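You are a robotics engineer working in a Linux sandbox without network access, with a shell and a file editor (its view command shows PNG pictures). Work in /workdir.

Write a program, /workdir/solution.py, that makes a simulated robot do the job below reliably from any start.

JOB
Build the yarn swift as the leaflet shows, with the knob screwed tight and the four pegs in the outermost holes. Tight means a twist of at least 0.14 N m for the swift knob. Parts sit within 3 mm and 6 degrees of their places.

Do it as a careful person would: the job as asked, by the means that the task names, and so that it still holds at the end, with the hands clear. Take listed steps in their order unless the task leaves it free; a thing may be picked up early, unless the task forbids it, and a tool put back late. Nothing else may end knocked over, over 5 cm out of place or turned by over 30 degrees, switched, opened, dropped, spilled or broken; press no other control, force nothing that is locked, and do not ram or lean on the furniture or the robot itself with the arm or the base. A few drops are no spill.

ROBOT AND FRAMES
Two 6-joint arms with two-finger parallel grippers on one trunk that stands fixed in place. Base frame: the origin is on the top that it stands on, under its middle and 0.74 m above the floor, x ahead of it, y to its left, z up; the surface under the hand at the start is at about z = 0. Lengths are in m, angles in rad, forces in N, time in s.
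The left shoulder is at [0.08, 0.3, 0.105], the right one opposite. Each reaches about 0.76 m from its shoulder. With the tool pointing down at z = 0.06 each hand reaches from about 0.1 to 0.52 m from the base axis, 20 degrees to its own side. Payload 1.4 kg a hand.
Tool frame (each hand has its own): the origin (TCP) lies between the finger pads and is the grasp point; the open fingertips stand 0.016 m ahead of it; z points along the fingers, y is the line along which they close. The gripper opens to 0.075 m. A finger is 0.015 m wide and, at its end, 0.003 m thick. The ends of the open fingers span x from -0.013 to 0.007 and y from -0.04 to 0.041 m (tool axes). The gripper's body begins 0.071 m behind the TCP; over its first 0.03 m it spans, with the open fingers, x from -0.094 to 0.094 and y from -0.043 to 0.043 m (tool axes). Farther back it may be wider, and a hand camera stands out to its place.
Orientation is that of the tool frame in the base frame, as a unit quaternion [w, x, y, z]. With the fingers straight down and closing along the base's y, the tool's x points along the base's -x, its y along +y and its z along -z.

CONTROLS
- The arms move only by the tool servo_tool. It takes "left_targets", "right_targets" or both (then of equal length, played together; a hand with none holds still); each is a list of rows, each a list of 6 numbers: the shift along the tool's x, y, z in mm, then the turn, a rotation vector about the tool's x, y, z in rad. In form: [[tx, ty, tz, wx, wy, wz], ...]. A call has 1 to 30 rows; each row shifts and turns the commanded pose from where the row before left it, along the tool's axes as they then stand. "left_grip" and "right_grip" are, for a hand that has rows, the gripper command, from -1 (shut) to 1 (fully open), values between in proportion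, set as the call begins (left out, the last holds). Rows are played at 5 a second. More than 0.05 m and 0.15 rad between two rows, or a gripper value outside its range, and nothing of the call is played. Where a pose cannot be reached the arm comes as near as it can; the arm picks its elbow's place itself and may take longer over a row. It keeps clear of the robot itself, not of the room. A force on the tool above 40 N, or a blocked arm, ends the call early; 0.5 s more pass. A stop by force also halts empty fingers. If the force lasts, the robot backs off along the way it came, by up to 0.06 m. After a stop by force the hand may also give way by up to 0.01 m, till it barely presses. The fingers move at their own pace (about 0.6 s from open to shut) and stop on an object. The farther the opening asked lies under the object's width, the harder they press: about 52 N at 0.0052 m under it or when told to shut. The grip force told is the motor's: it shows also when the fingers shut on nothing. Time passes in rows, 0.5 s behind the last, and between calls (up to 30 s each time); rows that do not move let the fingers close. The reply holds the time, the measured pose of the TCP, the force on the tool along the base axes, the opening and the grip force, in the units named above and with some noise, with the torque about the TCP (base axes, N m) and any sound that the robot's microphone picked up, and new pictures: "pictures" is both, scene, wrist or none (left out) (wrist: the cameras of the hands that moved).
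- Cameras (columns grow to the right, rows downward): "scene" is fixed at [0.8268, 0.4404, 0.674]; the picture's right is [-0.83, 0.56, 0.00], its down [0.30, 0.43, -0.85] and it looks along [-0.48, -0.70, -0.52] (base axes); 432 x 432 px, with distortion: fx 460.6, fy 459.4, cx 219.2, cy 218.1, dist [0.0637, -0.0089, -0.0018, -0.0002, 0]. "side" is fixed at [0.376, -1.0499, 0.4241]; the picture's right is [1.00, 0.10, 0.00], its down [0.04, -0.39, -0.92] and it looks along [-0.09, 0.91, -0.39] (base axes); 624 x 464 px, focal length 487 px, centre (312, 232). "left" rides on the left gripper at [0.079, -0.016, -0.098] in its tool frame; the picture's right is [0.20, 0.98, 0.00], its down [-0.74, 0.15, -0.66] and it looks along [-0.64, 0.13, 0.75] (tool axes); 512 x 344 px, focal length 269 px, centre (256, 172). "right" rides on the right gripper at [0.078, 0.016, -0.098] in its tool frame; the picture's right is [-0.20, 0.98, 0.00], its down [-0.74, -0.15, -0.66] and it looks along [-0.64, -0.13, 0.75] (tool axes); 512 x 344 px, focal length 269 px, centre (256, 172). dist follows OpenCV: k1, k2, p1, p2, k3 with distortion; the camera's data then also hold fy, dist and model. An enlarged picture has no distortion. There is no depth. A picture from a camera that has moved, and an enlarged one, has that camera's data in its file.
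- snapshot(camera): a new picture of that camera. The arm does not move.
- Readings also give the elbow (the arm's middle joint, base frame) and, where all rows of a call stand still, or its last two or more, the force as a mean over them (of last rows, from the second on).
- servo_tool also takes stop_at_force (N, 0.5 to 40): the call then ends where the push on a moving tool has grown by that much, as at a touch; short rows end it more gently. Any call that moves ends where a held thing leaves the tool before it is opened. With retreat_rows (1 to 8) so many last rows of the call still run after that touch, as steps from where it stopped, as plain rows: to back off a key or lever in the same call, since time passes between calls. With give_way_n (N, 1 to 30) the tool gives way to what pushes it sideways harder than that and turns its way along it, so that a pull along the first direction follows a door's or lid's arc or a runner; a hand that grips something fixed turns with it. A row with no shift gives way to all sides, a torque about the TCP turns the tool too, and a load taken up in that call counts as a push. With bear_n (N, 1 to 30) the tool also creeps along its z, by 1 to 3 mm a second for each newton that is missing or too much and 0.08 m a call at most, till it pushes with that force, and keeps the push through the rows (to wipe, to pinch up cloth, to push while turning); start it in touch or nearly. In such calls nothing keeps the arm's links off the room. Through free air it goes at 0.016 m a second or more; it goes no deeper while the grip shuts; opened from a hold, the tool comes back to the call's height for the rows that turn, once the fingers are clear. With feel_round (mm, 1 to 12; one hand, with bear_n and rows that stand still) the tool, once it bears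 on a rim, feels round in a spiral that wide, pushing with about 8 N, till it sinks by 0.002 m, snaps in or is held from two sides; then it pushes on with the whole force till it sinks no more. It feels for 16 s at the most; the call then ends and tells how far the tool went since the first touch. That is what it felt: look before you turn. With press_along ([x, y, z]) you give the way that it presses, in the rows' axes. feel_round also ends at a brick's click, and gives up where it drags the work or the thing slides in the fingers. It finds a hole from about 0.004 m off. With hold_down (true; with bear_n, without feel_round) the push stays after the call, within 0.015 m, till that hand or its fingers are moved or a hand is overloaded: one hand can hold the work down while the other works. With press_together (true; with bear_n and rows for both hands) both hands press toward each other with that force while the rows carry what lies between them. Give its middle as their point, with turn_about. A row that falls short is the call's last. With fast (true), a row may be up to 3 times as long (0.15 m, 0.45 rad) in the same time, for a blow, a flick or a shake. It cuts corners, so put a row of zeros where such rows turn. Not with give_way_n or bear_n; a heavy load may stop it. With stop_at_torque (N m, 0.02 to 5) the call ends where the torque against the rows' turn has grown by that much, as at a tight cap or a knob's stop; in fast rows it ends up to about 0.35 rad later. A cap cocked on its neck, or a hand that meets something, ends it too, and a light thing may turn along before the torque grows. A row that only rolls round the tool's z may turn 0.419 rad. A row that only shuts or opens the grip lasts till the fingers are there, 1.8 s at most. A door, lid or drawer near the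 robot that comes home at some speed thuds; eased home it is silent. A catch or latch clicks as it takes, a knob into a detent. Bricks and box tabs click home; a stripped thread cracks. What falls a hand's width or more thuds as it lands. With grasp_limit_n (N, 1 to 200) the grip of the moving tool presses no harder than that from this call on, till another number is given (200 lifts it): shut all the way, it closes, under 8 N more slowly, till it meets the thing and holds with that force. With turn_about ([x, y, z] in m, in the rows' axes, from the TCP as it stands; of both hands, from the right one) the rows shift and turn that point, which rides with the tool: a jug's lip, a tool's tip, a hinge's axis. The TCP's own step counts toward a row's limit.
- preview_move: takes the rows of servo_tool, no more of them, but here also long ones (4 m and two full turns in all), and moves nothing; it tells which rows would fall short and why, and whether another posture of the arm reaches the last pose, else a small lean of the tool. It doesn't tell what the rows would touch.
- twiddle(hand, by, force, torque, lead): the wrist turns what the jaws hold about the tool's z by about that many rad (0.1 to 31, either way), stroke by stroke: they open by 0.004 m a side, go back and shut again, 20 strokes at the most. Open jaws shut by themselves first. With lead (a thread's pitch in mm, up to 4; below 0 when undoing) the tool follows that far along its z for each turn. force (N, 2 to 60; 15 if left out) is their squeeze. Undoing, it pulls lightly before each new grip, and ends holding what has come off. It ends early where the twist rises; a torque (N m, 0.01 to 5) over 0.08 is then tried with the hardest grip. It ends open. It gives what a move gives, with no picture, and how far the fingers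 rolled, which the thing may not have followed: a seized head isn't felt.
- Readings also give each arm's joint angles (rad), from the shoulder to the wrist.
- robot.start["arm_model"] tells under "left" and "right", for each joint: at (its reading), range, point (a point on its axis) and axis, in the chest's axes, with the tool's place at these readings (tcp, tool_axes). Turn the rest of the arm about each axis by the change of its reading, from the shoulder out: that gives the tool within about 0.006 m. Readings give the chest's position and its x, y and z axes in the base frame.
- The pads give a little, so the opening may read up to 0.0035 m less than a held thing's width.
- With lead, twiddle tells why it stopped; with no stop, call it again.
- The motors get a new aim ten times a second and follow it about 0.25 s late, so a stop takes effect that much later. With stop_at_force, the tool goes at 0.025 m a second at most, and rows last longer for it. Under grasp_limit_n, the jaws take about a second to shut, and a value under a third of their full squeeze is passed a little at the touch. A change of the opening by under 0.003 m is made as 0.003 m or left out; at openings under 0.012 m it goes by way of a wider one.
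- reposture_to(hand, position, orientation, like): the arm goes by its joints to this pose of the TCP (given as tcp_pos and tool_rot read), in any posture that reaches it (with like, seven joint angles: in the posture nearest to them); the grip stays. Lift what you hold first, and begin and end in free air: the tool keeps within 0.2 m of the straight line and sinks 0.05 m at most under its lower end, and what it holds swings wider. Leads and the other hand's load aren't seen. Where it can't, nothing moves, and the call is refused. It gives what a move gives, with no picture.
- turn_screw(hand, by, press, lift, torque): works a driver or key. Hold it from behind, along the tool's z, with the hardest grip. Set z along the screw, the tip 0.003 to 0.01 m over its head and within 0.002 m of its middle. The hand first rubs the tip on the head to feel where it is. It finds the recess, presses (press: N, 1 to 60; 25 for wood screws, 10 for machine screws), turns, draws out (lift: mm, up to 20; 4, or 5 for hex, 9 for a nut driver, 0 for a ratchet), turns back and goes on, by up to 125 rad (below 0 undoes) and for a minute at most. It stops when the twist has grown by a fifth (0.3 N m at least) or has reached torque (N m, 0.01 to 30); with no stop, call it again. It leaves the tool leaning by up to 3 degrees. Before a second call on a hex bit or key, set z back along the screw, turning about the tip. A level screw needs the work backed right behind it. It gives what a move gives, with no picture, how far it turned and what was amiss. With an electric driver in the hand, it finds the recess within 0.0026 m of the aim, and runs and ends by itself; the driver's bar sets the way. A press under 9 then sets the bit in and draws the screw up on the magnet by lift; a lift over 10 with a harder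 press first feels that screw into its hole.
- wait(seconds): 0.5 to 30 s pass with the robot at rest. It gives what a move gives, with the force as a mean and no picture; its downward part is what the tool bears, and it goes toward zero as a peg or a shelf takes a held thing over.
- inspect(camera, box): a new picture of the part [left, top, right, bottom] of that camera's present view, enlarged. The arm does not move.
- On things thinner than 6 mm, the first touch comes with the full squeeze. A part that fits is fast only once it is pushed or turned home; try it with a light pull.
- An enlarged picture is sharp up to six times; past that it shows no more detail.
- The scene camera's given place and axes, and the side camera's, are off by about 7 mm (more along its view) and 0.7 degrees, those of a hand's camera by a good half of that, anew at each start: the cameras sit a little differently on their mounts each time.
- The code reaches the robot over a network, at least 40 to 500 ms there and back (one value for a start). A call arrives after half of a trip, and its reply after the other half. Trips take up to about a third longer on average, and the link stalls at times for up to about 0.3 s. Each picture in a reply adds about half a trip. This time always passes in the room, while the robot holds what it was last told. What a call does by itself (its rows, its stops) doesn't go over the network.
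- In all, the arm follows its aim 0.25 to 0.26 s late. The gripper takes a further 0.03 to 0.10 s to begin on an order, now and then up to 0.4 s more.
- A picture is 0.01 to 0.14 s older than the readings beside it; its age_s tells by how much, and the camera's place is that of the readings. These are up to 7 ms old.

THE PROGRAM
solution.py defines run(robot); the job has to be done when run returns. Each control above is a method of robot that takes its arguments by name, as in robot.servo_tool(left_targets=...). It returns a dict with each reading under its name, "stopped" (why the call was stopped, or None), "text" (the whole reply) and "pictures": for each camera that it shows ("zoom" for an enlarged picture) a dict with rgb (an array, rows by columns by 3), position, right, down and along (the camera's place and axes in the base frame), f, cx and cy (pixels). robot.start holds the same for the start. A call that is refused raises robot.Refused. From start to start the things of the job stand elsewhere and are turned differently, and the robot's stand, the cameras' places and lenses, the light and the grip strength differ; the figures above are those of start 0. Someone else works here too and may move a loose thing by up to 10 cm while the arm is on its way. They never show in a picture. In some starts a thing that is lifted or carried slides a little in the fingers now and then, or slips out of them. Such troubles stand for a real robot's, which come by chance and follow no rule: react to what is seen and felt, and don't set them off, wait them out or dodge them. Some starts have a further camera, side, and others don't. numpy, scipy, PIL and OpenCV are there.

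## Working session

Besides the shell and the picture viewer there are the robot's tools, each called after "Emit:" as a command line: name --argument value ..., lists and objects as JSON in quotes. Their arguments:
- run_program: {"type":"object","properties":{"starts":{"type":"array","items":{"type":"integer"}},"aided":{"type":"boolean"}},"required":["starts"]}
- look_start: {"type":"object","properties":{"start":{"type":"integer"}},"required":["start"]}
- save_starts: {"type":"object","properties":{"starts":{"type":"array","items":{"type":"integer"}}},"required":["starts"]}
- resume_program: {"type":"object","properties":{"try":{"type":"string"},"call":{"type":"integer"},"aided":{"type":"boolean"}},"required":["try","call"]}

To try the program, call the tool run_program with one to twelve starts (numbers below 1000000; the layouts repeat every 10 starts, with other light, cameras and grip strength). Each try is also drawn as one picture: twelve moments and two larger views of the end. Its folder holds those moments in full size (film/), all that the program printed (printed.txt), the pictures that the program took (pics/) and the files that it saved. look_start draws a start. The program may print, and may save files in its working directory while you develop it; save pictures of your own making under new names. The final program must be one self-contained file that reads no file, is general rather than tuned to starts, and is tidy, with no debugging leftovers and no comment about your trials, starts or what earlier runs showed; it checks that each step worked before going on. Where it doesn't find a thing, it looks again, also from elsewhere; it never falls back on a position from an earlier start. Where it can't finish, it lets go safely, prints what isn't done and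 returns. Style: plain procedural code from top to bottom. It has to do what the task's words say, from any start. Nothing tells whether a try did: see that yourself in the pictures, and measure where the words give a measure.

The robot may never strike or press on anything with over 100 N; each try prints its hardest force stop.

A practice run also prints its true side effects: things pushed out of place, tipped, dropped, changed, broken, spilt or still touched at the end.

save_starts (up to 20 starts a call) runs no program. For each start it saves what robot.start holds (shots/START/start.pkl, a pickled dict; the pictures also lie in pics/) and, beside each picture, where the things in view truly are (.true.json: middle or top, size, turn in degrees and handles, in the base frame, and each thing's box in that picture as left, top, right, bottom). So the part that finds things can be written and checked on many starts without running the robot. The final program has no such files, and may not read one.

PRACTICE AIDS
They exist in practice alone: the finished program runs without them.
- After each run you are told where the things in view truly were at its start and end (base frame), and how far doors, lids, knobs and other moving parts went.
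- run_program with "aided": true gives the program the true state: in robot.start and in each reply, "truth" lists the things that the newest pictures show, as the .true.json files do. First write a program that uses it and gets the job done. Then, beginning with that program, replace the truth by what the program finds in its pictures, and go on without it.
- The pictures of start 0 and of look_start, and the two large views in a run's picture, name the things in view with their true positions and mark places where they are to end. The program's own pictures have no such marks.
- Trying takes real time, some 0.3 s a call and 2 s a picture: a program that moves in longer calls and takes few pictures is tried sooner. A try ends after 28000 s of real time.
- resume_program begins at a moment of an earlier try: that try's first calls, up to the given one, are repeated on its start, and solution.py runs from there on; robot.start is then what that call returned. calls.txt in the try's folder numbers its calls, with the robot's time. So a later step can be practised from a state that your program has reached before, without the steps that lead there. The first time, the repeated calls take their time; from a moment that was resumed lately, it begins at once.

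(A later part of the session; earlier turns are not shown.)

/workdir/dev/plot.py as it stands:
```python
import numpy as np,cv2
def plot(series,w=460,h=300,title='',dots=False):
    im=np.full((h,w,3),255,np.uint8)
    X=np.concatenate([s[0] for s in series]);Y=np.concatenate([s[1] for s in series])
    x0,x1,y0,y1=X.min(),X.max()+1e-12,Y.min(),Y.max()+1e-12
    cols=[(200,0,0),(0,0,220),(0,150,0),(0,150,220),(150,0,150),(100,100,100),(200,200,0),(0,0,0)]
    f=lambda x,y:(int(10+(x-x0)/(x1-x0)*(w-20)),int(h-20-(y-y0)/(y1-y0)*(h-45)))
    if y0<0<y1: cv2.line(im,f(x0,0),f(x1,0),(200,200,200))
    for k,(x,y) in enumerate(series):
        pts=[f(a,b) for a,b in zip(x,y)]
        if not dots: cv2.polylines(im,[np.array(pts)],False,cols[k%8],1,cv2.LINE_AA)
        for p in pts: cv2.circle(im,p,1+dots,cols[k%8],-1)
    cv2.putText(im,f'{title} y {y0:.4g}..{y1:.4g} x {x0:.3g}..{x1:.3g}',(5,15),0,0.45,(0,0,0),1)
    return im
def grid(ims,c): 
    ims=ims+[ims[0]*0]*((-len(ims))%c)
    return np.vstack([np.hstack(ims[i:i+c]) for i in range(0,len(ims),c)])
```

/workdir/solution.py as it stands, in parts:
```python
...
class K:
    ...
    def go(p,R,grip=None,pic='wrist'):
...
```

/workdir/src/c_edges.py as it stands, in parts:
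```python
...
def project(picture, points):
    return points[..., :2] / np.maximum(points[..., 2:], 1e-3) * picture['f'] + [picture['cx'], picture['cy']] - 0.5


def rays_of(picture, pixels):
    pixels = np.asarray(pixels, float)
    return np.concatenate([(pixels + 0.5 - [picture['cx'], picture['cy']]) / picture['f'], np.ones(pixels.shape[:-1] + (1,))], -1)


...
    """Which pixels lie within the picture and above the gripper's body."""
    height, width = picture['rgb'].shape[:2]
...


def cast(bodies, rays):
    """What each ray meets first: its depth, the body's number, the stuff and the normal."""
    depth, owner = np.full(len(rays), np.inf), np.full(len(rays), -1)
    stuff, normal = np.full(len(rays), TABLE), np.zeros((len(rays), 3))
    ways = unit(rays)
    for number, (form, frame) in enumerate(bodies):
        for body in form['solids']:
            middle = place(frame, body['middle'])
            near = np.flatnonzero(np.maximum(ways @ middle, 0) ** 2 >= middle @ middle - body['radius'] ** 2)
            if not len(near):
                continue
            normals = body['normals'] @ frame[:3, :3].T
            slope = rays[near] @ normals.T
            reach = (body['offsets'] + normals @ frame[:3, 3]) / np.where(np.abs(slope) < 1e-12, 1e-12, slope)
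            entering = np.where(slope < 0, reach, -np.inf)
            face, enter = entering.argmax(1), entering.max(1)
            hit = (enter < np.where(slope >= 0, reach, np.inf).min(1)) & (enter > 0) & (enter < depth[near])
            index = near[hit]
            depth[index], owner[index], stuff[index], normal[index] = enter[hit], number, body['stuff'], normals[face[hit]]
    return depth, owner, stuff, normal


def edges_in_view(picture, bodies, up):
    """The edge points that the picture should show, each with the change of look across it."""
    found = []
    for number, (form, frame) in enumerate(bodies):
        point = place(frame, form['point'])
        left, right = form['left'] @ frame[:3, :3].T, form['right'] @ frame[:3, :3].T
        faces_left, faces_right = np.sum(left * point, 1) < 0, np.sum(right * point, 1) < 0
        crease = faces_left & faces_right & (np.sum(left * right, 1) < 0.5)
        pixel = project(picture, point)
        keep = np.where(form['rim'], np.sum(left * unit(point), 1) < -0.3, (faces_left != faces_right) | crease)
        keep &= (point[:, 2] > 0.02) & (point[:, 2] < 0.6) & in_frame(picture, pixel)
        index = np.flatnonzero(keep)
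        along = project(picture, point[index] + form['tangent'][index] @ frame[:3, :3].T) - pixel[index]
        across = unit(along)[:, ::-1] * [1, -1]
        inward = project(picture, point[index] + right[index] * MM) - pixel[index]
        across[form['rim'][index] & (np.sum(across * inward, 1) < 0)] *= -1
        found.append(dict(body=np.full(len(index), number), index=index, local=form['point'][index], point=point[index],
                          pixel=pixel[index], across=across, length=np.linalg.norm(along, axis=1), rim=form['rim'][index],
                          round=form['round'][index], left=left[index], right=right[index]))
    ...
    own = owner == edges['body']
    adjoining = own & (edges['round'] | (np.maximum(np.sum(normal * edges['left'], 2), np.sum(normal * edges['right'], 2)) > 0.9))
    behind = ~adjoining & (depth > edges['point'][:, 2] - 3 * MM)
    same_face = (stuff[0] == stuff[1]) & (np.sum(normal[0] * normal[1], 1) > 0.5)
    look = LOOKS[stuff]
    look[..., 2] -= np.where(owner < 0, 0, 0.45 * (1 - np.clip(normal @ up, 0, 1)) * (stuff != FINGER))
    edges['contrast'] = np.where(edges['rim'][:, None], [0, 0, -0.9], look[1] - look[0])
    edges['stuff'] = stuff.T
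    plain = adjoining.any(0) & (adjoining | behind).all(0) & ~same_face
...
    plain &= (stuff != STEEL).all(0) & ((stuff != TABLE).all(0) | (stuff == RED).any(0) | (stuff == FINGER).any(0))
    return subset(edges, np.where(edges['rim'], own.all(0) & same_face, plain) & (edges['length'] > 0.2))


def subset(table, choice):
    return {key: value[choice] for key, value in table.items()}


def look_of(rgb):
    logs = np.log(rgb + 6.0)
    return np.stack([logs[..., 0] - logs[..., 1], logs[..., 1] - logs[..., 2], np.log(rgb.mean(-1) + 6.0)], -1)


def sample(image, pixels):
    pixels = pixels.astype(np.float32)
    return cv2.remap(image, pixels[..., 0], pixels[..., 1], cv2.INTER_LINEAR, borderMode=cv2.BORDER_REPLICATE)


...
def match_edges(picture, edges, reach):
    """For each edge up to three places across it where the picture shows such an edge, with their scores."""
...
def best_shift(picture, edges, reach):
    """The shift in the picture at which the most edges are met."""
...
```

View /workdir/pics/a.png

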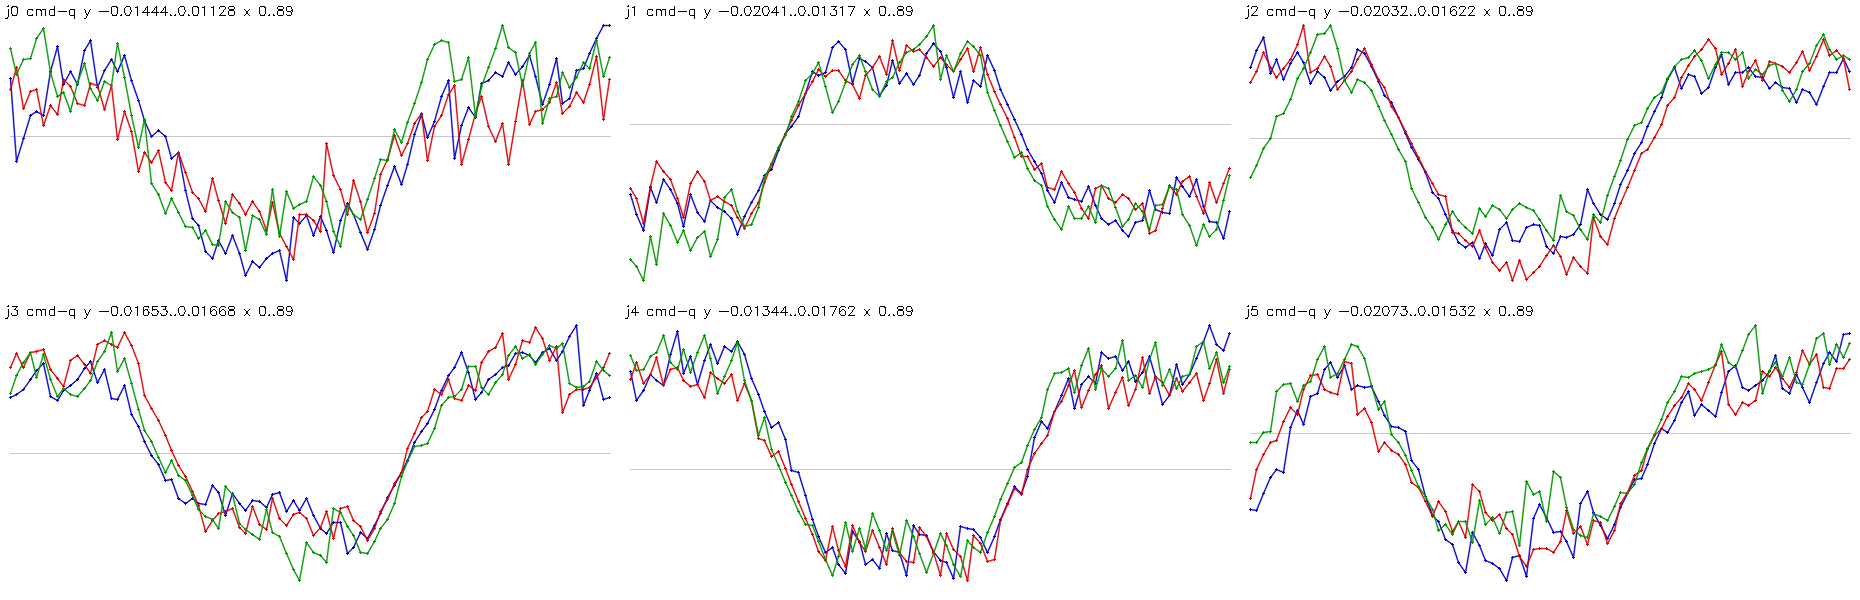

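```bash
cd /workdir && cp src/b_shapes.py dev/b_shapes_param.py && cat > src/a_base.py <<'E'
"""Builds the yarn swift with one arm, guided by that hand's camera.

A model of the kit is fitted to the edges in every picture. That tells where the hand truly is, where the
parts lie and how a held part sits in the fingers; the moves are then corrected for the joints' play.
"""
from copy import copy
from itertools import product
from types import SimpleNamespace

import cv2
import numpy as np
from scipy.linalg import eigh
from scipy.optimize import least_squares
from scipy.spatial.transform import Rotation

UP = np.array([0.0, 0.0, 1.0])
MM = 0.001
DEG = np.pi / 180


class GiveUp(Exception):
    """A step that cannot be finished."""


# ---------------------------------------------------------------- poses

def turn(vector):
    return cv2.Rodrigues(np.array(vector, float))[0]


def turn_vector(rotation):
    return Rotation.from_matrix(rotation).as_rotvec()


def pose(rotation, position):
    frame = np.eye(4)
    frame[:3, :3], frame[:3, 3] = rotation, position
    return frame


def flat(x, y, z, yaw=0.0):
    return pose(turn(UP * yaw), [x, y, z])


def raised(frame, height):
    return pose(frame[:3, :3], frame[:3, 3] + UP * height)


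def inverse(frame):
    return pose(frame[:3, :3].T, -frame[:3, :3].T @ frame[:3, 3])


def place(frame, points):
    return np.asarray(points, float) @ frame[:3, :3].T + frame[:3, 3]


def nudge(frame, step):
    """The frame shifted and turned by six numbers along its own axes."""
    return frame @ pose(turn(step[3:]), step[:3])


def step_between(first, second):
    """The six numbers that nudge the first frame onto the second."""
    gap = inverse(first) @ second
    return np.r_[gap[:3, 3], turn_vector(gap[:3, :3])]


def six(*values):
    """Three lengths in mm and three angles in degrees, as metres and radians."""
    return np.array(values) * np.repeat([MM, DEG], 3)


def yaw_of(frame):
    return np.arctan2(frame[1, 0], frame[0, 0])


def tilt_of(frame):
    return np.arccos(np.clip(frame[2, 2], -1, 1))


def wrap(angle, period=2 * np.pi):
    return (angle + period / 2) % period - period / 2


def unit(vectors):
    return vectors / np.maximum(np.linalg.norm(vectors, axis=-1, keepdims=True), 1e-12)


E
cat > src/b_shapes.py <<'E'
# ---------------------------------------------------------------- the shapes of the kit and the fingers (in mm)

# What things are made of, and how that looks beside the mat: log red/green, log green/blue, log brightness.
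MAT, RED, YELLOW, PALE, WHITE, STEEL, PURPLE, TABLE, FINGER = range(9)
LOOKS = np.array([[0, 0, 0], [0.55, 0.45, -0.2], [0.22, 0.42, 0.3], [0.1, 0.4, 0.2], [0, 0, 0.5], [0, 0, 0.3],
                  [0.3, -0.45, -0.3], [0.3, 0.45, 0], [0, 0, -0.9]])


def solid(low, high, stuff):
    """The convex body between two rings of corners: its planes, and points along its edges."""
    count = len(low)
    corners = np.vstack([low, high]) * MM
    ring, after = np.arange(count), (np.arange(count) + 1) % count
    faces = [corners[[i, j, count + j, count + i]] for i, j in zip(ring, after)] + [corners[:count], corners[count:]]
    middle = corners.mean(0)
    normals = unit(np.array([np.cross(face, np.roll(face, -1, 0)).sum(0) for face in faces]))
    centres = np.array([face.mean(0) for face in faces])
    normals *= np.sign(np.sum(normals * (centres - middle), 1))[:, None]
    edges = []
    for i, j in zip(ring, after):
        for a, b, left, right in ((j, count + j, i, j), (i, j, i, count), (count + i, count + j, i, count + 1)):
            along = corners[b] - corners[a]
            pieces = int(np.linalg.norm(along) / (4 * MM)) + 1
            for share in (np.arange(pieces) + 0.5) / pieces:
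                edges.append(np.r_[corners[a] + share * along, along / pieces, normals[left], normals[right], count > 8])
    return dict(normals=normals, offsets=np.sum(normals * centres, 1), middle=middle, stuff=stuff, corners=corners,
                radius=np.linalg.norm(corners - middle, axis=1).max(), edges=np.array(edges))


def slab(outline, width, stuff, y=0.0):
    """An outline of x and z, drawn out along y."""
    return solid(*[[(x, y + side * width / 2, z) for x, z in outline] for side in (-1, 1)], stuff)


def block(x0, x1, z0, z1, width, stuff, y=0.0):
    return slab([(x0, z0), (x1, z0), (x1, z1), (x0, z1)], width, stuff, y)


def circle(radius, z, count=24):
    angles = np.arange(count) * 2 * np.pi / count
    return np.c_[radius * np.cos(angles), radius * np.sin(angles), np.full(count, float(z))]


def lathe(profile, stuff):
    """A turned body from pairs of radius and height."""
    return [solid(circle(*low), circle(*high), stuff) for low, high in zip(profile, profile[1:]) if high[1] > low[1]]


def bar(length, width, height, notch, notch_up, stuff):
    """A bar with a half-lap notch in its middle and a bevel at each end."""
    def level(z):
        return z if notch_up else height - z
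    end, gap = length / 2, notch / 2
    outline = [(gap, 0), (end, 0), (end, height - 3), (end - 3, height), (gap, height)]
    halves = [slab([(side * x, level(z)) for x, z in outline], width, stuff) for side in (-1, 1)]
    return halves + [block(-gap, gap, level(0), level(height / 2 - 0.2), width, stuff)]


def shape(solids, holes=()):
    """Solids and holes (x, z, radius), with all their edge points in one table."""
    spokes = circle(1, 0, 12)
    rims = [np.c_[(spokes * radius + [x, 0, z]) * MM, np.cross(UP, spokes) * radius * MM / 2,
                  np.tile(UP, (12, 1)), -spokes, np.full(12, 2)] for x, z, radius in holes]
    table = np.vstack([body['edges'] for body in solids] + rims)
    corners = np.vstack([body['corners'] for body in solids])
    return dict(solids=solids, point=table[:, :3], tangent=table[:, 3:6], left=table[:, 6:9], right=table[:, 9:12],
                round=table[:, 12] == 1, rim=table[:, 12] == 2, size=np.ptp(corners, axis=0), stuff=solids[0]['stuff'])


def finger(side):
    levels = [(16, -5.1, 6.1, 2.9), (-9, -25, 6.8, 6.4), (-53, -45, 8, 23), (-71, -45, 8, 23)]
    rings = [[(back, 0, z), (front, 0, z), (front, side * thick, z), (back, side * thick, z)]
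             for z, back, front, thick in levels]
    return shape([solid(low, high, FINGER) for low, high in zip(rings, rings[1:])])


PEG_HOLES = [(side * x, 18, 4.9) for side in (-1, 1) for x in (110, 145, 180)]
SHAPES = {
    'foot': shape(bar(219.8, 35.75, 20, 37.3, True, RED) + lathe([(4, 10), (4, 60.5)], STEEL)),
    'cross foot': shape(bar(219.8, 35.75, 20, 37.3, False, RED), [(0, 20, 4.5)]),
    'spacer': shape(lathe([(22, 0), (22, 11.3), (21.3, 12)], WHITE), [(0, 12, 4.5)]),
    'lower arm': shape(bar(399.8, 29.85, 18, 31.4, True, YELLOW), PEG_HOLES + [(0, 8.8, 4.5)]),
    'upper arm': shape(bar(399.8, 29.85, 18, 31.4, False, YELLOW), PEG_HOLES + [(0, 18, 4.5)]),
    'knob': shape(lathe([(11, 0), (11, 5), (15.9, 7.8), (15.9, 17.5), (15, 20), (6, 23)], RED)),
    'peg': shape(lathe([(4.6, 0), (4.6, 16), (7.85, 16), (7.85, 73), (6.5, 78.5), (8.7, 83.6), (6, 91.6)], RED)),
    'rack': shape([block(-107.5, 107.5, 0, 18, 34, PALE)]),
    'board': shape([block(-312.2, 312.2, 0, 8, 324.4, MAT)]
                   + [block(side * 320, side * 312.2, 0, 8.04, 340, PURPLE) for side in (-1, 1)]
                   + [block(-312.2, 312.2, 0, 8.04, 7.8, PURPLE, side * 166.1) for side in (-1, 1)]),
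    'finger -': finger(-1),
    'finger +': finger(1),
}
MAT_TOP = 8 * MM
BOLT_TOP = 60.5 * MM


E
python - <<'E'
s=open('/workdir/src/c_edges.py').read()
s=s.replace("""(np.abs(pixel - [width / 2, height / 2]) < [width / 2 - 5, height / 2 - 5]).all(1)""","""in_frame(picture, pixel)""")
s=s.replace("""    height, width = picture['rgb'].shape[:2]
    found = []""","""    found = []""")
s=s.replace("""def cast(bodies""","""def in_frame(picture, pixels):
    \"\"\"Which pixels lie within the picture and above the gripper's body.\"\"\"
    height, width = picture['rgb'].shape[:2]
    return (pixels > 5).all(-1) & (pixels < [width - 5, 0.82 * height]).all(-1)


def cast(bodies""")
s=s.replace("""    plain = adjoining.any(0) & (adjoining | behind).all(0) & ~same_face
""","""    plain = adjoining.any(0) & (adjoining | behind).all(0) & ~same_face
    plain &= np.linalg.norm(edges['contrast'], axis=1) > 0.15
""")
open('/workdir/src/c_edges.py','w').write(s)
E
cat > src/d_scene.py <<'E'
# ---------------------------------------------------------------- the scene: what is where
# Each thing has a pose on another thing (or in the room), the pose that was expected, and the doubt about that.

FIXED = six(0, 0, 0, 0, 0, 0)
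LYING = six(1.5, 1.5, 0, 0, 0, 0.7)
GRIPPED = six(2, 0.7, 1.5, 0.7, 1.5, 1)


def thing(kind, frame, doubt, on=None):
    return SimpleNamespace(kind=kind, pose=frame, expected=frame, doubt=doubt, on=on, seen=0.0, support=1.0)


def chain(scene, name):
    """The thing's name, and the names of all that it rests on."""
    return [name] + chain(scene, scene[name].on) if name else []


def where(scene, name):
    return where(scene, scene[name].on) @ scene[name].pose if name else np.eye(4)


def frames_in_camera(scene):
    room = inverse(where(scene, 'camera'))
    return {name: room @ where(scene, name) for name in scene}


def scene_edges(scene, picture, fingers):
    """The edges in view, with their thing's name: those of the fingers, or those that no finger adjoins."""
    frames = frames_in_camera(scene)
    names = [name for name in scene if scene[name].kind]
    edges = edges_in_view(picture, [(SHAPES[scene[name].kind], frames[name]) for name in names], where(scene, 'camera')[2, :3])
    edges['name'] = np.array(names)[edges['body']]
    at_finger = edges['stuff'] == FINGER
    if fingers:
        return subset(edges, np.char.startswith(edges['name'], 'finger') & ~at_finger.all(1) & (edges['local'][:, 2] > -50 * MM))
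    return subset(edges, ~at_finger.any(1))


def fit(scene, picture, reaches, fingers=False):
    """A copy of the scene, moved within its doubts till its edges meet those in the picture."""
    scene = {name: copy(item) for name, item in scene.items()}
    free = [name for name in scene if scene[name].doubt.any()]
    stiffness = 1 / np.maximum(np.concatenate([scene[name].doubt for name in free]), 1e-7) ** 2
    for reach in reaches:
        edges = scene_edges(scene, picture, fingers)
        if not len(edges['name']):
            break
        offsets, scores = match_edges(picture, edges, reach)
        own = {name: edges['name'] == name for name in scene}
        rides = {name: sum(own[other] for other in scene if name in chain(scene, other)) - (name in chain(scene, 'camera'))
                 for name in free}
        for scale in np.geomspace(reach / 1.5, reach / 6, 4):
            frames = frames_in_camera(scene)
            point = np.zeros_like(edges['point'])
            for name in scene:
                point[own[name]] = place(frames[name], edges['local'][own[name]])
            misses = offsets - np.sum((project(picture, point) - edges['pixel']) * edges['across'], 1)[:, None]
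            trust = scores / (1 + (misses / scale) ** 2) ** 2
            best = np.arange(len(trust)), trust.argmax(1)
            weight = trust[best] * np.minimum(edges['length'], 6) / 6 / max(scale, 1.2) ** 2
            pull = np.c_[edges['across'], -np.sum(edges['across'] * point[:, :2], 1) / point[:, 2]] * picture['f'] / point[:, 2:]
            slopes = np.hstack([np.c_[pull @ frames[name][:3, :3], np.cross(point - frames[name][:3, 3], pull) @ frames[name][:3, :3]]
                                * rides[name][:, None] for name in free])
            back = np.concatenate([step_between(scene[name].pose, scene[name].expected) for name in free])
            steps = np.linalg.solve(slopes.T @ (slopes * weight[:, None]) + np.diag(stiffness),
                                    slopes.T @ (weight * misses[best]) + stiffness * back)
            for name, step in zip(free, steps.reshape(-1, 6)):
                scene[name].pose = nudge(scene[name].pose, step)
    return scene


def judge(scene, picture):
    """Notes for each thing how much of its edge should show and what share does, in its worst direction.

    Returns the length of edge that is met, less that which is missed."""
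    edges = scene_edges(scene, picture, False)
    met = np.zeros(len(edges['name']), bool)
    if len(met):
        offsets, scores = match_edges(picture, edges, 3)
        met = ((np.abs(offsets) < 1.3) & (scores > 0)).any(1)
    frames = frames_in_camera(scene)
    for name, item in scene.items():
        own = subset(edges, edges['name'] == name)
        pull = np.c_[own['across'], -np.sum(own['across'] * own['point'][:, :2], 1) / own['point'][:, 2]]
        pull = unit(pull @ frames[name][:3, :2]) * np.sqrt(own['length'])[:, None]
        found = pull[met[edges['name'] == name]]
        item.seen = np.linalg.eigvalsh(pull.T @ pull)[0]
        item.support = eigh(found.T @ found + 2 * np.eye(2), pull.T @ pull + 3 * np.eye(2), eigvals_only=True)[0]
    return edges['length'] @ np.where(met, 1, -1)


def shifted_camera(scene, picture, reach):
    """A copy of the scene with the hand turned about its camera so that the most edges in the room are met."""
    edges = scene_edges(scene, picture, False)
    edges = subset(edges, np.array(['hand' not in chain(scene, name) for name in edges['name']], bool))
    across, down = best_shift(picture, edges, reach) / picture['f'] if len(edges['name']) else (0, 0)
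    hand = copy(scene['hand'])
    hand.pose = nudge(where(scene, 'camera'), [0, 0, 0, down, -across, 0]) @ inverse(scene['camera'].pose)
    return {**scene, 'hand': hand}


def follow_picture(scene, picture, reach):
    """The better of two fits: from the expected view, and from the one that a search within reach finds."""
    fits = [fit(scene, picture, (10, 5, 3))]
    shifted = shifted_camera(scene, picture, reach)
    if np.linalg.norm(step_between(shifted['hand'].pose, scene['hand'].pose)[3:]) * picture['f'] > 5:
        fits.append(fit(shifted, picture, (10, 5, 3)))
    return max(fits, key=lambda fitted: judge(fitted, picture))


E
cat > dev/devlib.py <<'E'
import sys,pickle,glob,json,os,time
os.environ.setdefault('OMP_NUM_THREADS','1');os.environ.setdefault('OPENBLAS_NUM_THREADS','1')
sys.path.insert(0,'/workdir/dev')
import numpy as np
np.set_printoptions(precision=2,suppress=True,linewidth=200)
def load(*names):
    ns={}
    for n in (names or sorted(os.path.basename(f)[:-3] for f in glob.glob('/workdir/src/*.py'))): exec(compile(open(f'/workdir/src/{n}.py').read(),f'/workdir/src/{n}.py','exec'),ns)
    return ns
E
cat > dev/t5.py <<'E'
from devlib import *
globals().update(load())
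for s in range(20):
    st=pickle.load(open(f'shots/{s}/start.pkl','rb'))
    if s==0: print({k:(v if k!='rgb' else v.shape) for k,v in st['pictures']['scene'].items()});print(st['arm_model']['right'])
ims=[pickle.load(open(f'shots/{s}/start.pkl','rb'))['pictures']['scene']['rgb'] for s in range(20)]
from plot import grid
out=[]
for im in ims:
    l=look_of(im.astype(np.float32));m=np.minimum(l[...,0],-l[...,1])
    l2=look_of(cv2.GaussianBlur(im,(0,0),0.7).astype(np.float32));p=l2[...,0]-l2[...,1]
    o=im[:,:,::-1].copy();o[(p>0.3)&(l2[...,1]<-0.05)&(l2[...,0]>0)]=(0,255,0);out.append(o)
cv2.imwrite('pics/a.png',grid(out,5))
E
python dev/t5.py
```

```text
{'position': array([0.83, 0.44, 0.67]), 'right': array([-0.83,  0.56,  0.  ]), 'down': array([ 0.3 ,  0.43, -0.85]), 'along': array([-0.48, -0.7 , -0.52]), 'f': 460.6, 'cx': 219.2, 'cy': 218.1, 'fy': 459.4, 'dist': array([ 0.06, -0.01, -0.  , -0.  ,  0.  ]), 'model': 'radial', 'age_s': 0.035, 'rgb': (432, 432, 3)}
{'at': [0.00995, 0.45152, 0.0, 1.28212, 1.4275, 1.55998, 0.01536], 'range': [[-2.58309, 3.01942], [-1.53589, 2.05949], [0.0, 0.0], [0.03491, 3.05433], [-1.53589, 1.53589], [0.03491, 3.10669], [-2.05949, 2.05949]], 'point': [[0.06, -0.3, -0.0409], [0.08, -0.2998, 0.0], [0.08, -0.2998, 0.0], [0.1952, -0.2986, 0.2376], [0.4466, -0.2961, 0.2571], [0.4847, -0.2957, 0.1823], [0.4445, -0.2958, 0.1478]], 'axis': [[0.0, 0.0, 1.0], [-0.01, 1.0, 0.0], [0.0, 0.0, 0.0], [-0.01, 1.0, 0.0], [-0.01, 1.0, 0.0], [-0.9998, -0.01, 0.0195], [-0.0196, 0.0107, -0.9998]], 'slides': [False, False, False, False, False, False, False], 'tcp': [0.3979, -0.2941, 0.0177], 'tool_axes': [[-0.9998, 0.0054, 0.0197], [0.0056, 0.9999, 0.0106], [-0.0196, 0.0107, -0.9998]]}
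```

View /workdir/pics/a.png

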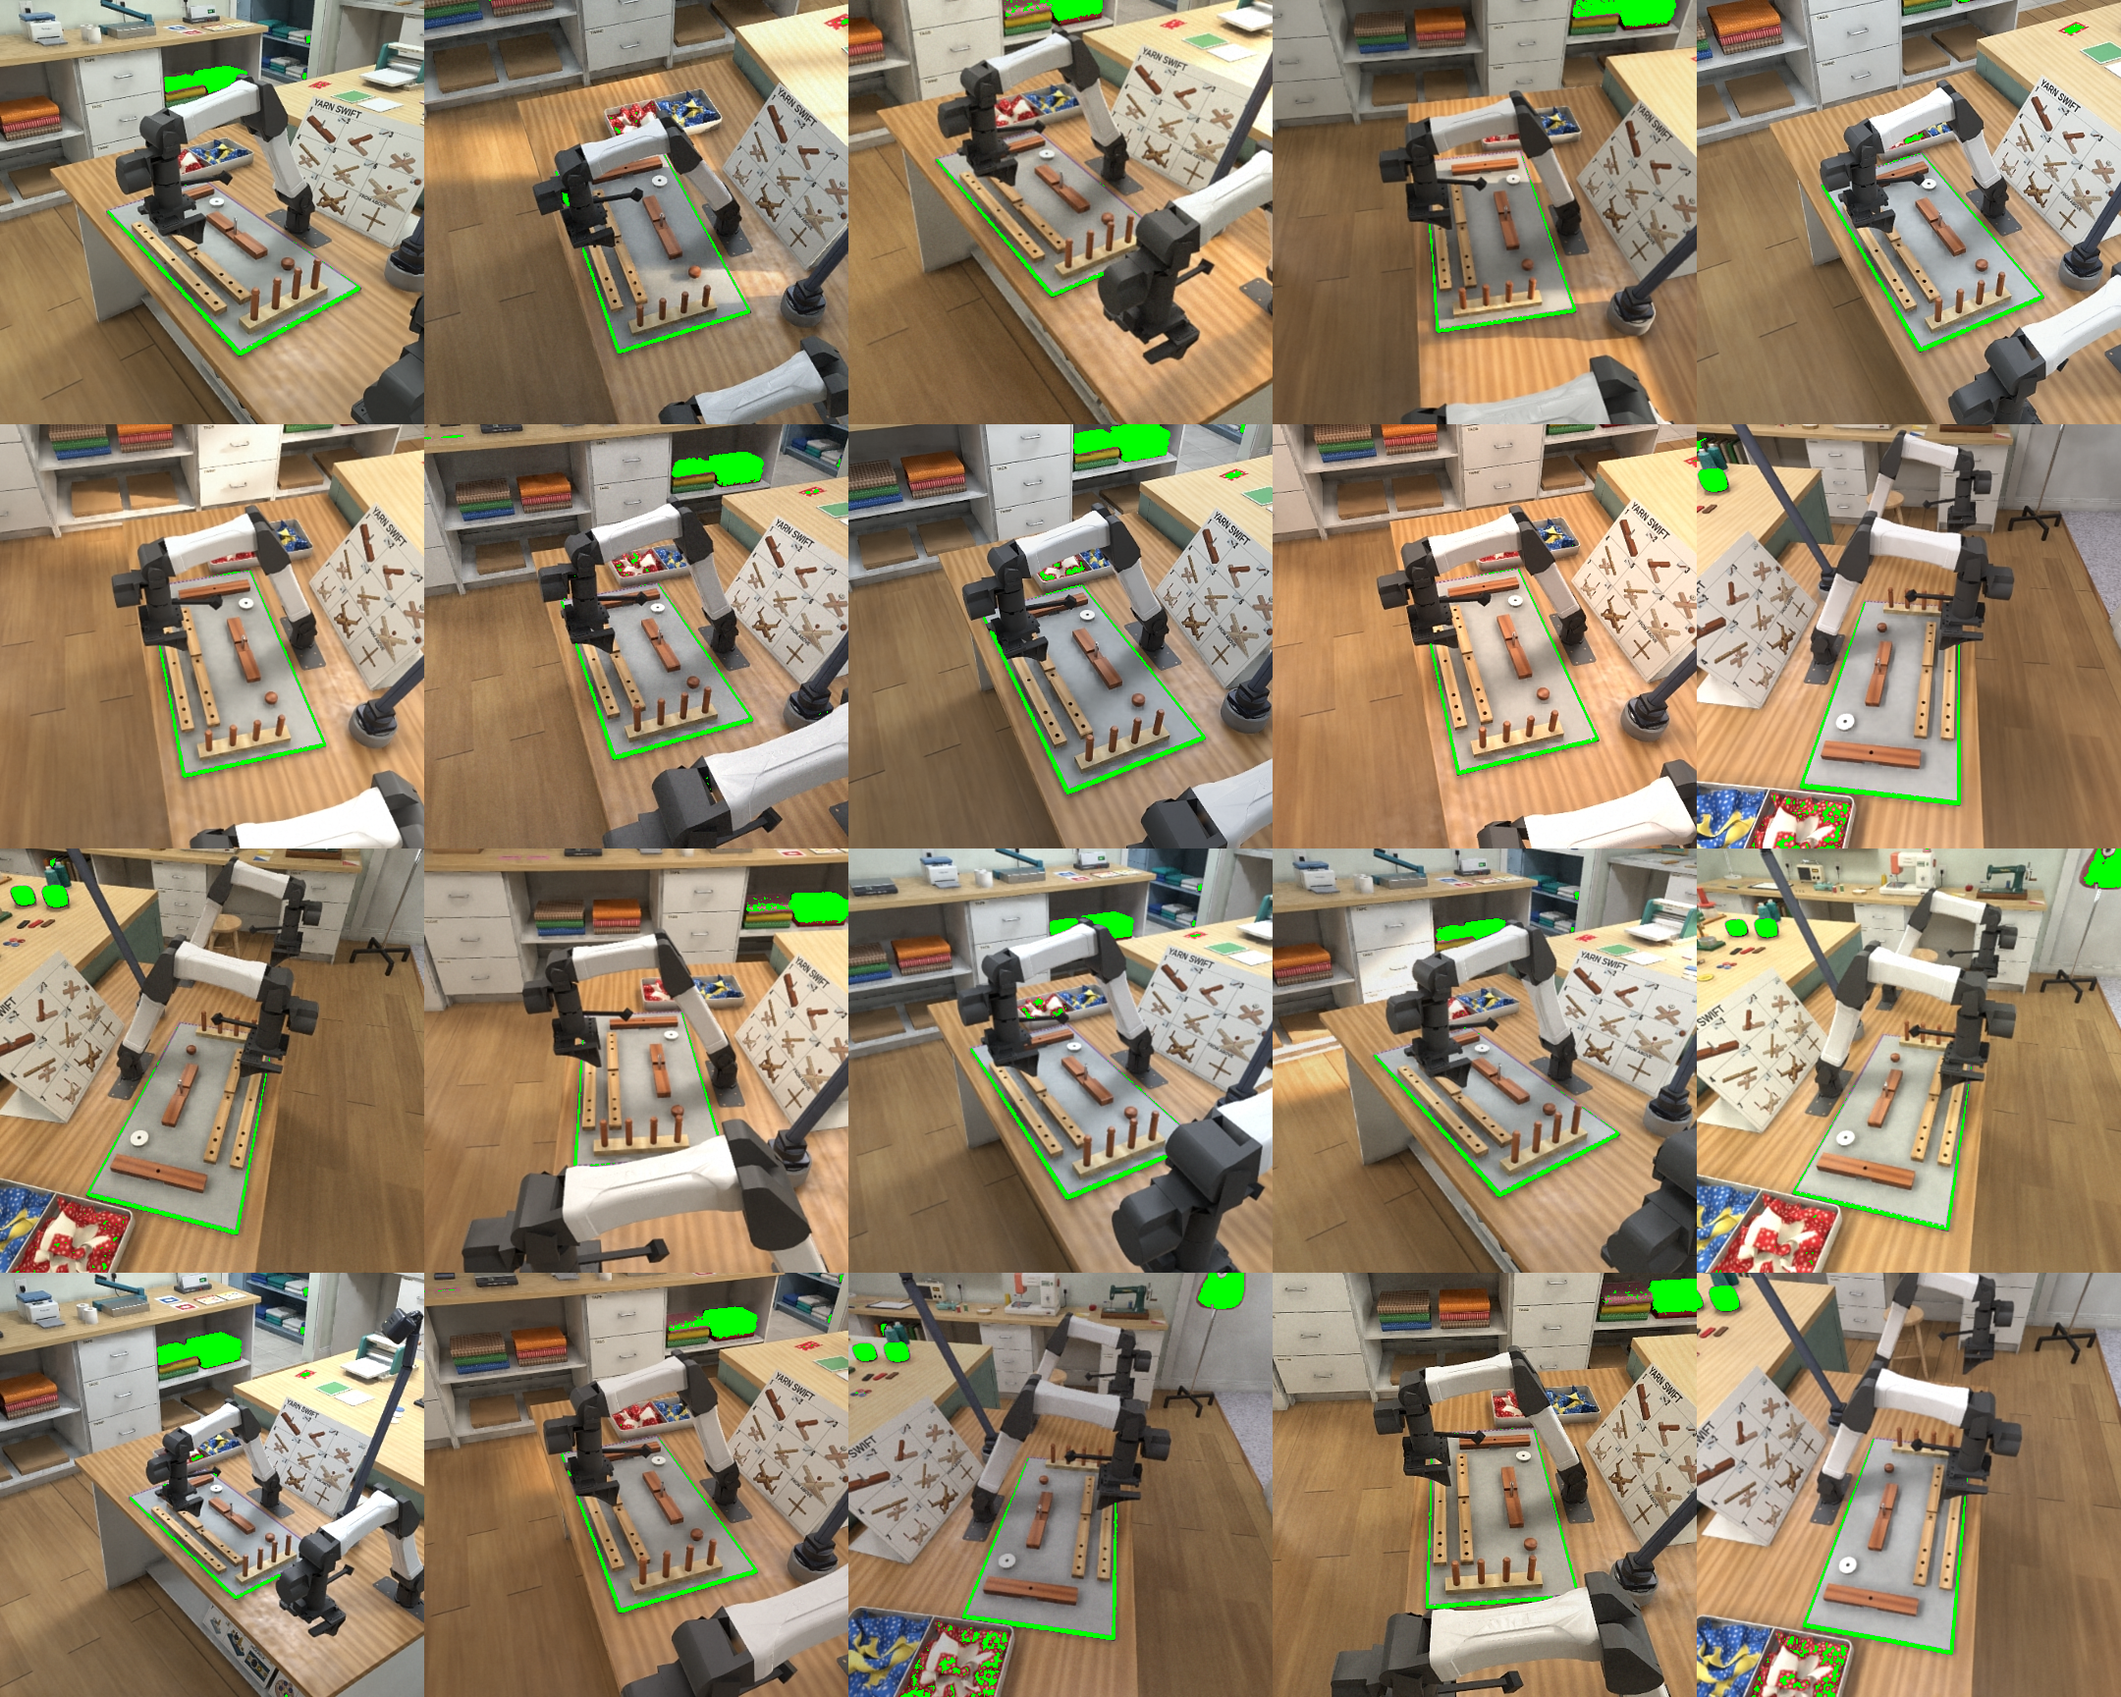

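```bash
cd /workdir && cat > src/e_arm.py <<'E'
# ---------------------------------------------------------------- the arm
# The true joint angles are the readings plus a bias, which each picture renews. The readings trail the
# command by the friction's play, and by a sag that each free move renews.

JOINTS = [0, 1, 3, 4, 5, 6]
PLAY = np.array([0.007, 0.010, 0.012, 0.011, 0.011, 0.011])
DOWN = np.diag([-1.0, 1.0, -1.0])
STILL = [0.0] * 6
OPEN = 75 * MM


def arm_of(start, hand):
    model = start['arm_model'][hand]
    chest = pose(np.eye(3), start['chest position'])
    points = place(chest, model['point'])[JOINTS]
    return SimpleNamespace(axes=unit(np.array(model['axis']))[JOINTS], points=points, base=points[0] * [1, 1, 0],
                           at=np.array(model['at'])[JOINTS], limits=np.array(model['range'])[JOINTS],
                           tool=chest @ pose(turn(turn_vector(np.array(model['tool_axes']).T)), model['tcp']))


def forward(arm, joints):
    """The tool's pose, and how each joint shifts and turns it."""
    frame, axes, points = np.eye(4), [], []
    for axis, point, angle in zip(arm.axes, arm.points, joints - arm.at):
        axes.append(frame[:3, :3] @ axis)
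        points.append(place(frame, point))
        rotation = turn(axis * angle)
        frame = frame @ pose(rotation, point - rotation @ point)
    frame = frame @ arm.tool
    return frame, np.c_[np.cross(axes, frame[:3, 3] - np.array(points)), axes].T


def tool_at(arm, joints):
    return forward(arm, joints)[0]


def bearing(arm, position):
    return np.arctan2(position[1] - arm.base[1], position[0] - arm.base[0])


def joints_for(arm, frame, joints=None):
    """The joint angles for a tool pose, whatever their limits; not numbers where there are none."""
    if joints is None:
        azimuth = bearing(arm, frame[:3, 3])
        joints = np.array([azimuth, 0.2, 1.8, 1.1, 1.57, wrap(azimuth - yaw_of(frame) - np.pi)])
    for _ in range(20):
        reached, slopes = forward(arm, joints)
        error = np.r_[frame[:3, 3] - reached[:3, 3], turn_vector(frame[:3, :3] @ reached[:3, :3].T)]
        if np.abs(error).max() < 1e-6:
            return joints
        step = np.linalg.lstsq(slopes, error, rcond=1e-6)[0]
        joints = joints + step * min(1, 0.5 / np.abs(step).max())
    return np.full(6, np.nan)


def joint_room(job, joints):
    """How far the nearest joint is from its limit."""
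    room = np.minimum(joints - job.bias - job.arm.limits[:, 0], job.arm.limits[:, 1] - joints + job.bias).min()
    return room if np.isfinite(room) else -1.0


def read_pose(reply, hand):
    w, x, y, z = reply[hand + '_tool_rot']
    return pose(Rotation.from_quat([x, y, z, w]).as_matrix(), reply[hand + '_tcp_pos'])


def camera_pose(picture):
    axes = np.array([picture['right'], picture['down'], picture['along']]).T
    return pose(turn(turn_vector(axes)), picture['position'])


def note(job, reply):
    """Takes a reply's readings into the scene."""
    job.reply = reply
    job.joints = joints_for(job.arm, read_pose(reply, job.hand), np.array(reply[job.hand + '_joint angles'])[JOINTS])
    job.width = reply[job.hand + '_width']
    job.scene['hand'].pose = job.scene['hand'].expected = tool_at(job.arm, job.joints + job.bias)
    job.scene['finger -'].pose, job.scene['finger +'].pose = flat(0, -job.width / 2, 0), flat(0, job.width / 2, 0)


def servo(job, rows, opening=None, **options):
    if opening is not None:
        options[job.hand + '_grip'] = float(np.clip(2 * opening / OPEN - 1, -1, 1))
    note(job, job.robot.servo_tool(**{job.hand + '_targets': rows}, **options))
    if job.reply['stopped']:
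        job.command = job.joints + job.sag


def play(job, commands, **options):
    """Sends joint commands as rows."""
    for first in range(0, len(commands), 30):
        frames = [tool_at(job.arm, joints) for joints in [job.command] + commands[first:first + 30]]
        rows = [(step_between(a, b) / np.repeat([MM, 1], 3)).tolist() for a, b in zip(frames, frames[1:])]
        job.command = commands[first:first + 30][-1]
        servo(job, rows, **options)
        if job.reply['stopped']:
            raise Setback('the move was stopped: ' + str(job.reply['stopped']))


def follow(job, path, free=True, **options):
    """Goes through true joint angles, leading each joint by its play in the way that it has to go."""
    before, slack = job.joints + job.bias, job.command - job.joints - job.sag
    commands, travelled = [], np.zeros(6)
    for joints in path:
        step = joints - before
        slack = np.clip(slack + 15 * step, np.minimum(slack, -PLAY), np.maximum(slack, PLAY))
        travelled = np.where(travelled * step > 0, travelled + step, step)
        commands.append(np.clip(joints - job.bias + job.sag + slack, *(job.arm.limits + [0.01, -0.01]).T))
        before = joints
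    play(job, commands, **options)
    if free:
        slack = job.command - job.joints - job.sag
        job.sag += 0.5 * (slack - np.where(np.abs(travelled) > 0.02, np.sign(travelled) * PLAY, np.clip(slack, -PLAY, PLAY)))


def line(job, joints, goal, pace):
    """The joint angles along a straight way to the goal, in steps of the given length."""
    start = tool_at(job.arm, joints)
    step = step_between(start, goal)
    count = int(max(np.linalg.norm(step[:3]) / pace, np.linalg.norm(step[3:]) / 0.08)) + 1
    path = [joints]
    for share in np.arange(1, count + 1) / count:
        path.append(joints_for(job.arm, nudge(start, step * share), path[-1]))
        if joint_room(job, path[-1]) < min(0, joint_room(job, joints)):
            return path[1:-1]
    return path[1:]


def sweep(job, first, last):
    """The joint angles between two postures, setting off and arriving gently."""
    slopes = [forward(job.arm, first + share * (last - first))[1] @ (last - first) for share in (0, 0.5, 1)]
    count = int(max(max(np.linalg.norm(slope[:3]) / 0.018, np.linalg.norm(slope[3:]) / 0.06) for slope in slopes)) + 2
    return [first + (last - first) * (1 - np.cos(np.pi * i / count)) / 2 for i in range(1, count + 1)]


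def go_straight(job, goal, pace=8 * MM, **options):
    path = line(job, job.joints + job.bias, goal, pace)
    if not path:
        raise Setback('a pose is out of reach')
    follow(job, path, **options)


def set_fingers(job, opening, **options):
    servo(job, [STILL] * 3, opening, **options)


E
python - <<'E'
s=open('/workdir/src/a_base.py').read()
s=s.replace('''class GiveUp(Exception):
    """A step that cannot be finished."""
''','''class Setback(Exception):
    """Something that ends the present try at a step."""
''')
open('/workdir/src/a_base.py','w').write(s)
E
cat > src/f_find.py <<'E'
# ---------------------------------------------------------------- finding the board and the parts
# Pictures are redrawn as seen from straight above, on a grid of cells in a given frame.

def from_above(image, picture, camera, frame, xs, ys, height):
    """The image's values on a level grid; not numbers where the picture does not reach."""
    points = place(inverse(camera) @ frame, np.stack([*np.meshgrid(xs, ys), np.full((len(ys), len(xs)), height)], -1))
    slope = points[..., :2] / np.maximum(points[..., 2:], 1e-3)
    spread = np.minimum(np.sum(slope ** 2, -1, keepdims=True), 2)
    k1, k2 = picture.get('dist', (0, 0))[:2]
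    pixels = slope * (1 + k1 * spread + k2 * spread ** 2) * picture['f'] + [picture['cx'], picture['cy']] - 0.5
    values = sample(image.astype(np.float32), np.clip(pixels, -9, 9999))
    values[(pixels < 0).any(-1) | (pixels > image.shape[1::-1]).any(-1)] = np.nan
    return values


def stencil(length, width, yaw, cell, reach):
    """How far each cell of a square lies outside a turned rectangle, along it and across it."""
    x, y = np.meshgrid(*[np.arange(-int(reach / cell), int(reach / cell) + 1) * cell] * 2)
    return np.abs(x * np.cos(yaw) + y * np.sin(yaw)) - length / 2, np.abs(y * np.cos(yaw) - x * np.sin(yaw)) - width / 2


def mean_over(image, mask):
    return cv2.filter2D(image, -1, (mask / mask.sum()).astype(np.float32), borderType=cv2.BORDER_CONSTANT)


def purple_of(picture):
    """The thin purple lines in a picture."""
    look = look_of(cv2.GaussianBlur(picture['rgb'], (0, 0), 0.7).astype(np.float32))
    purple = (look[..., 0] - look[..., 1] > 0.25) & (look[..., 1] < -0.08) & (look[..., 0] > -0.05)
    return purple & (look[..., 0] + look[..., 1] < 0.25)


def board_in(pictures):
    """The board's rough pose from its purple binding, or None."""
    cell, (length, width, _) = 8 * MM, SHAPES['board']['size']
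    xs, ys = np.arange(-0.4, 1.0, cell), np.arange(-1.0, 1.0, cell)
    shown = np.zeros((len(ys), len(xs)), np.float32)
    for picture in pictures:
        purple = cv2.dilate(purple_of(picture).astype(np.uint8), np.ones((3, 3)))
        shown = np.fmax(shown, from_above(purple, picture, camera_pose(picture), np.eye(4), xs, ys, MAT_TOP))
    near = cv2.GaussianBlur(cv2.dilate(shown, np.ones((3, 3))), (0, 0), 1)
    found = []
    for yaw in np.arange(0, 180, 2) * DEG:
        outside = np.maximum(*stencil(length - cell, width - cell, yaw, cell, 0.38))
        score = mean_over(near, np.abs(outside) < cell / 2) - 2 * mean_over(near, outside < -5 * cell)
        row, column = np.unravel_index(score.argmax(), score.shape)
        found.append((score.max(), xs[column], ys[row], yaw))
    score, x, y, yaw = max(found)
    return flat(x, y, 0, yaw) if score > 0.3 else None


def fit_mount(scene, pictures):
    """Where the camera sits on the hand, from the outline of the fingers against the brightest background."""
    picture = {**pictures[0], 'rgb': np.sort([picture['rgb'] for picture in pictures], 0)[-2]}
    hand = {name: copy(scene[name]) for name in ('hand', 'camera', 'finger -', 'finger +')}
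    hand['camera'].doubt = six(3, 3, 3, 0.25, 0.25, 0.25)
    edges = scene_edges(hand, picture, True)
    shift = best_shift(picture, subset(edges, edges['local'][:, 2] > -15 * MM), 24)
    depth = -inverse(hand['camera'].pose)[2, 3]
    hand['camera'].pose = nudge(hand['camera'].pose, np.r_[shift / picture['f'] * depth, 0, 0, 0, 0])
    return fit(hand, picture, (12, 8, 5, 3, 3), fingers=True)['camera'].pose


def fit_board(job, views):
    """The board's pose and the joints' bias at which the binding lies on the board's outline in all views."""
    rays = []
    for view in views:
        pixels = np.argwhere(purple_of(view.picture))[:, ::-1]
        pixels = pixels[in_frame(view.picture, pixels)]
        rays.append(rays_of(view.picture, pixels[::len(pixels) // 300 + 1]))
    rough, half = job.scene['board'].pose, SHAPES['board']['size'][:2] / 2 - 3 * MM

    def misses(values):
        board, found = rough @ flat(values[0], values[1], 0, values[2]), [values / np.repeat([0.05, 0.02], [3, 6])]
        for view, ways in zip(views, rays):
            camera = inverse(board) @ tool_at(job.arm, view.joints + values[3:]) @ job.scene['camera'].pose
            ways = ways @ camera[:3, :3].T
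            reach = (camera[2, 3] - 6 * MM) / np.maximum(-ways[:, 2], 0.1)
            found.append(np.max(np.abs(camera[:2, 3] + ways[:, :2] * reach[:, None]) - half, 1) / (0.02 * reach))
        return np.concatenate(found)

    values = np.zeros(9)
    for scale in (6, 2, 1):
        values = least_squares(misses, values, loss='cauchy', f_scale=scale, x_scale=0.01, max_nfev=15).x
    return rough @ flat(values[0], values[1], 0, values[2]), values[3:]


E
cat > src/z_run.py <<'E'
def begin(robot):
    start = robot.start
    board = board_in(start['pictures'].values())
    hand = 'right' if board[1, 3] < 0 else 'left'
    mount = inverse(read_pose(start, hand)) @ camera_pose(start['pictures'][hand])
    scene = {'hand': thing(None, np.eye(4), FIXED), 'camera': thing(None, mount, FIXED, 'hand'),
             'finger -': thing('finger -', np.eye(4), FIXED, 'hand'), 'finger +': thing('finger +', np.eye(4), FIXED, 'hand'),
             'board': thing('board', board, FIXED)}
    job = SimpleNamespace(robot=robot, hand=hand, arm=arm_of(start, hand), scene=scene, bias=np.zeros(6), sag=np.zeros(6))
    note(job, start)
    job.command = job.joints
    return job


def above(job, azimuth, radius, height):
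    return pose(turn(UP * azimuth) @ DOWN, job.arm.base + [radius * np.cos(azimuth), radius * np.sin(azimuth), height])


def run(robot):
    import pickle
    job = begin(robot)
    ends = sorted(bearing(job.arm, end) for end in place(job.scene['board'].pose, [[-0.28, 0, 0], [0.28, 0, 0]]))
    azimuths = np.linspace(*ends, 4)
    views = []
    for azimuth, radius in [(a, 0.28) for a in azimuths] + [(a, 0.15) for a in azimuths[::-1]]:
        goal = joints_for(job.arm, above(job, azimuth, radius, 0.145))
        follow(job, sweep(job, job.joints + job.bias, goal))
        servo(job, [STILL], pictures='wrist')
        views.append(SimpleNamespace(picture=job.reply['pictures'][job.hand], joints=job.joints, reply=job.reply))
    pickle.dump((robot.start, views), open('survey.pkl', 'wb'))
    print(((job.joints - goal) * 1000).round(1), (job.sag * 1000).round(1))
E
cat > dev/t6.py <<'E'
from devlib import *
globals().update(load())
for s in range(20):
    st=pickle.load(open(f'shots/{s}/start.pkl','rb'));t=time.time()
    B=board_in(st['pictures'].values());B2=board_in([st['pictures']['scene']])
    print(s,[(b[:2,3],round(yaw_of(b)/DEG)) if b is not None else None for b in (B,B2)],round(time.time()-t,1))
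E
python dev/t6.py; cat src/*.py > solution.py
```

```text
0 [(array([ 0.3 , -0.34]), 90), (array([ 0.3 , -0.32]), 90)] 1.0
1 [(array([ 0.29, -0.34]), 90), (array([ 0.27, -0.34]), 90)] 1.1
2 [(array([ 0.3 , -0.32]), 90), (array([ 0.31, -0.35]), 90)] 1.1
3 [(array([ 0.29, -0.34]), 90), (array([ 0.29, -0.33]), 90)] 1.1
4 [(array([ 0.27, -0.3 ]), 90), (array([ 0.26, -0.3 ]), 90)] 1.0
5 [(array([ 0.29, -0.3 ]), 90), (array([ 0.29, -0.28]), 90)] 0.9
6 [(array([ 0.28, -0.34]), 90), (array([ 0.28, -0.37]), 90)] 1.0
7 [(array([ 0.3 , -0.27]), 90), (array([ 0.3 , -0.27]), 90)] 0.9
8 [(array([ 0.29, -0.3 ]), 90), (array([ 0.29, -0.29]), 90)] 0.9
9 [(array([ 0.29, -0.35]), 90), (array([ 0.28, -0.37]), 90)] 0.9
10 [(array([ 0.29, -0.37]), 90), (array([ 0.29, -0.37]), 90)] 1.0
11 [(array([ 0.29, -0.34]), 90), (array([ 0.29, -0.38]), 90)] 1.0
12 [(array([ 0.3 , -0.31]), 90), (array([ 0.29, -0.3 ]), 90)] 1.0
13 [(array([ 0.29, -0.34]), 90), (array([ 0.3 , -0.34]), 90)] 1.0
14 [(array([ 0.3, -0.3]), 90), (array([ 0.3 , -0.33]), 90)] 1.0
15 [(array([ 0.3 , -0.26]), 90), (array([ 0.31, -0.26]), 90)] 1.0
16 [(array([ 0.28, -0.34]), 90), (array([ 0.28, -0.34]), 90)] 1.0
17 [(array([ 0.29, -0.31]), 90), (array([ 0.29, -0.32]), 90)] 1.0
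18 [(array([ 0.29, -0.31]), 90), (array([ 0.29, -0.3 ]), 90)] 1.0
19 [(array([ 0.29, -0.35]), 90), (array([ 0.3 , -0.36]), 90)] 1.0
```

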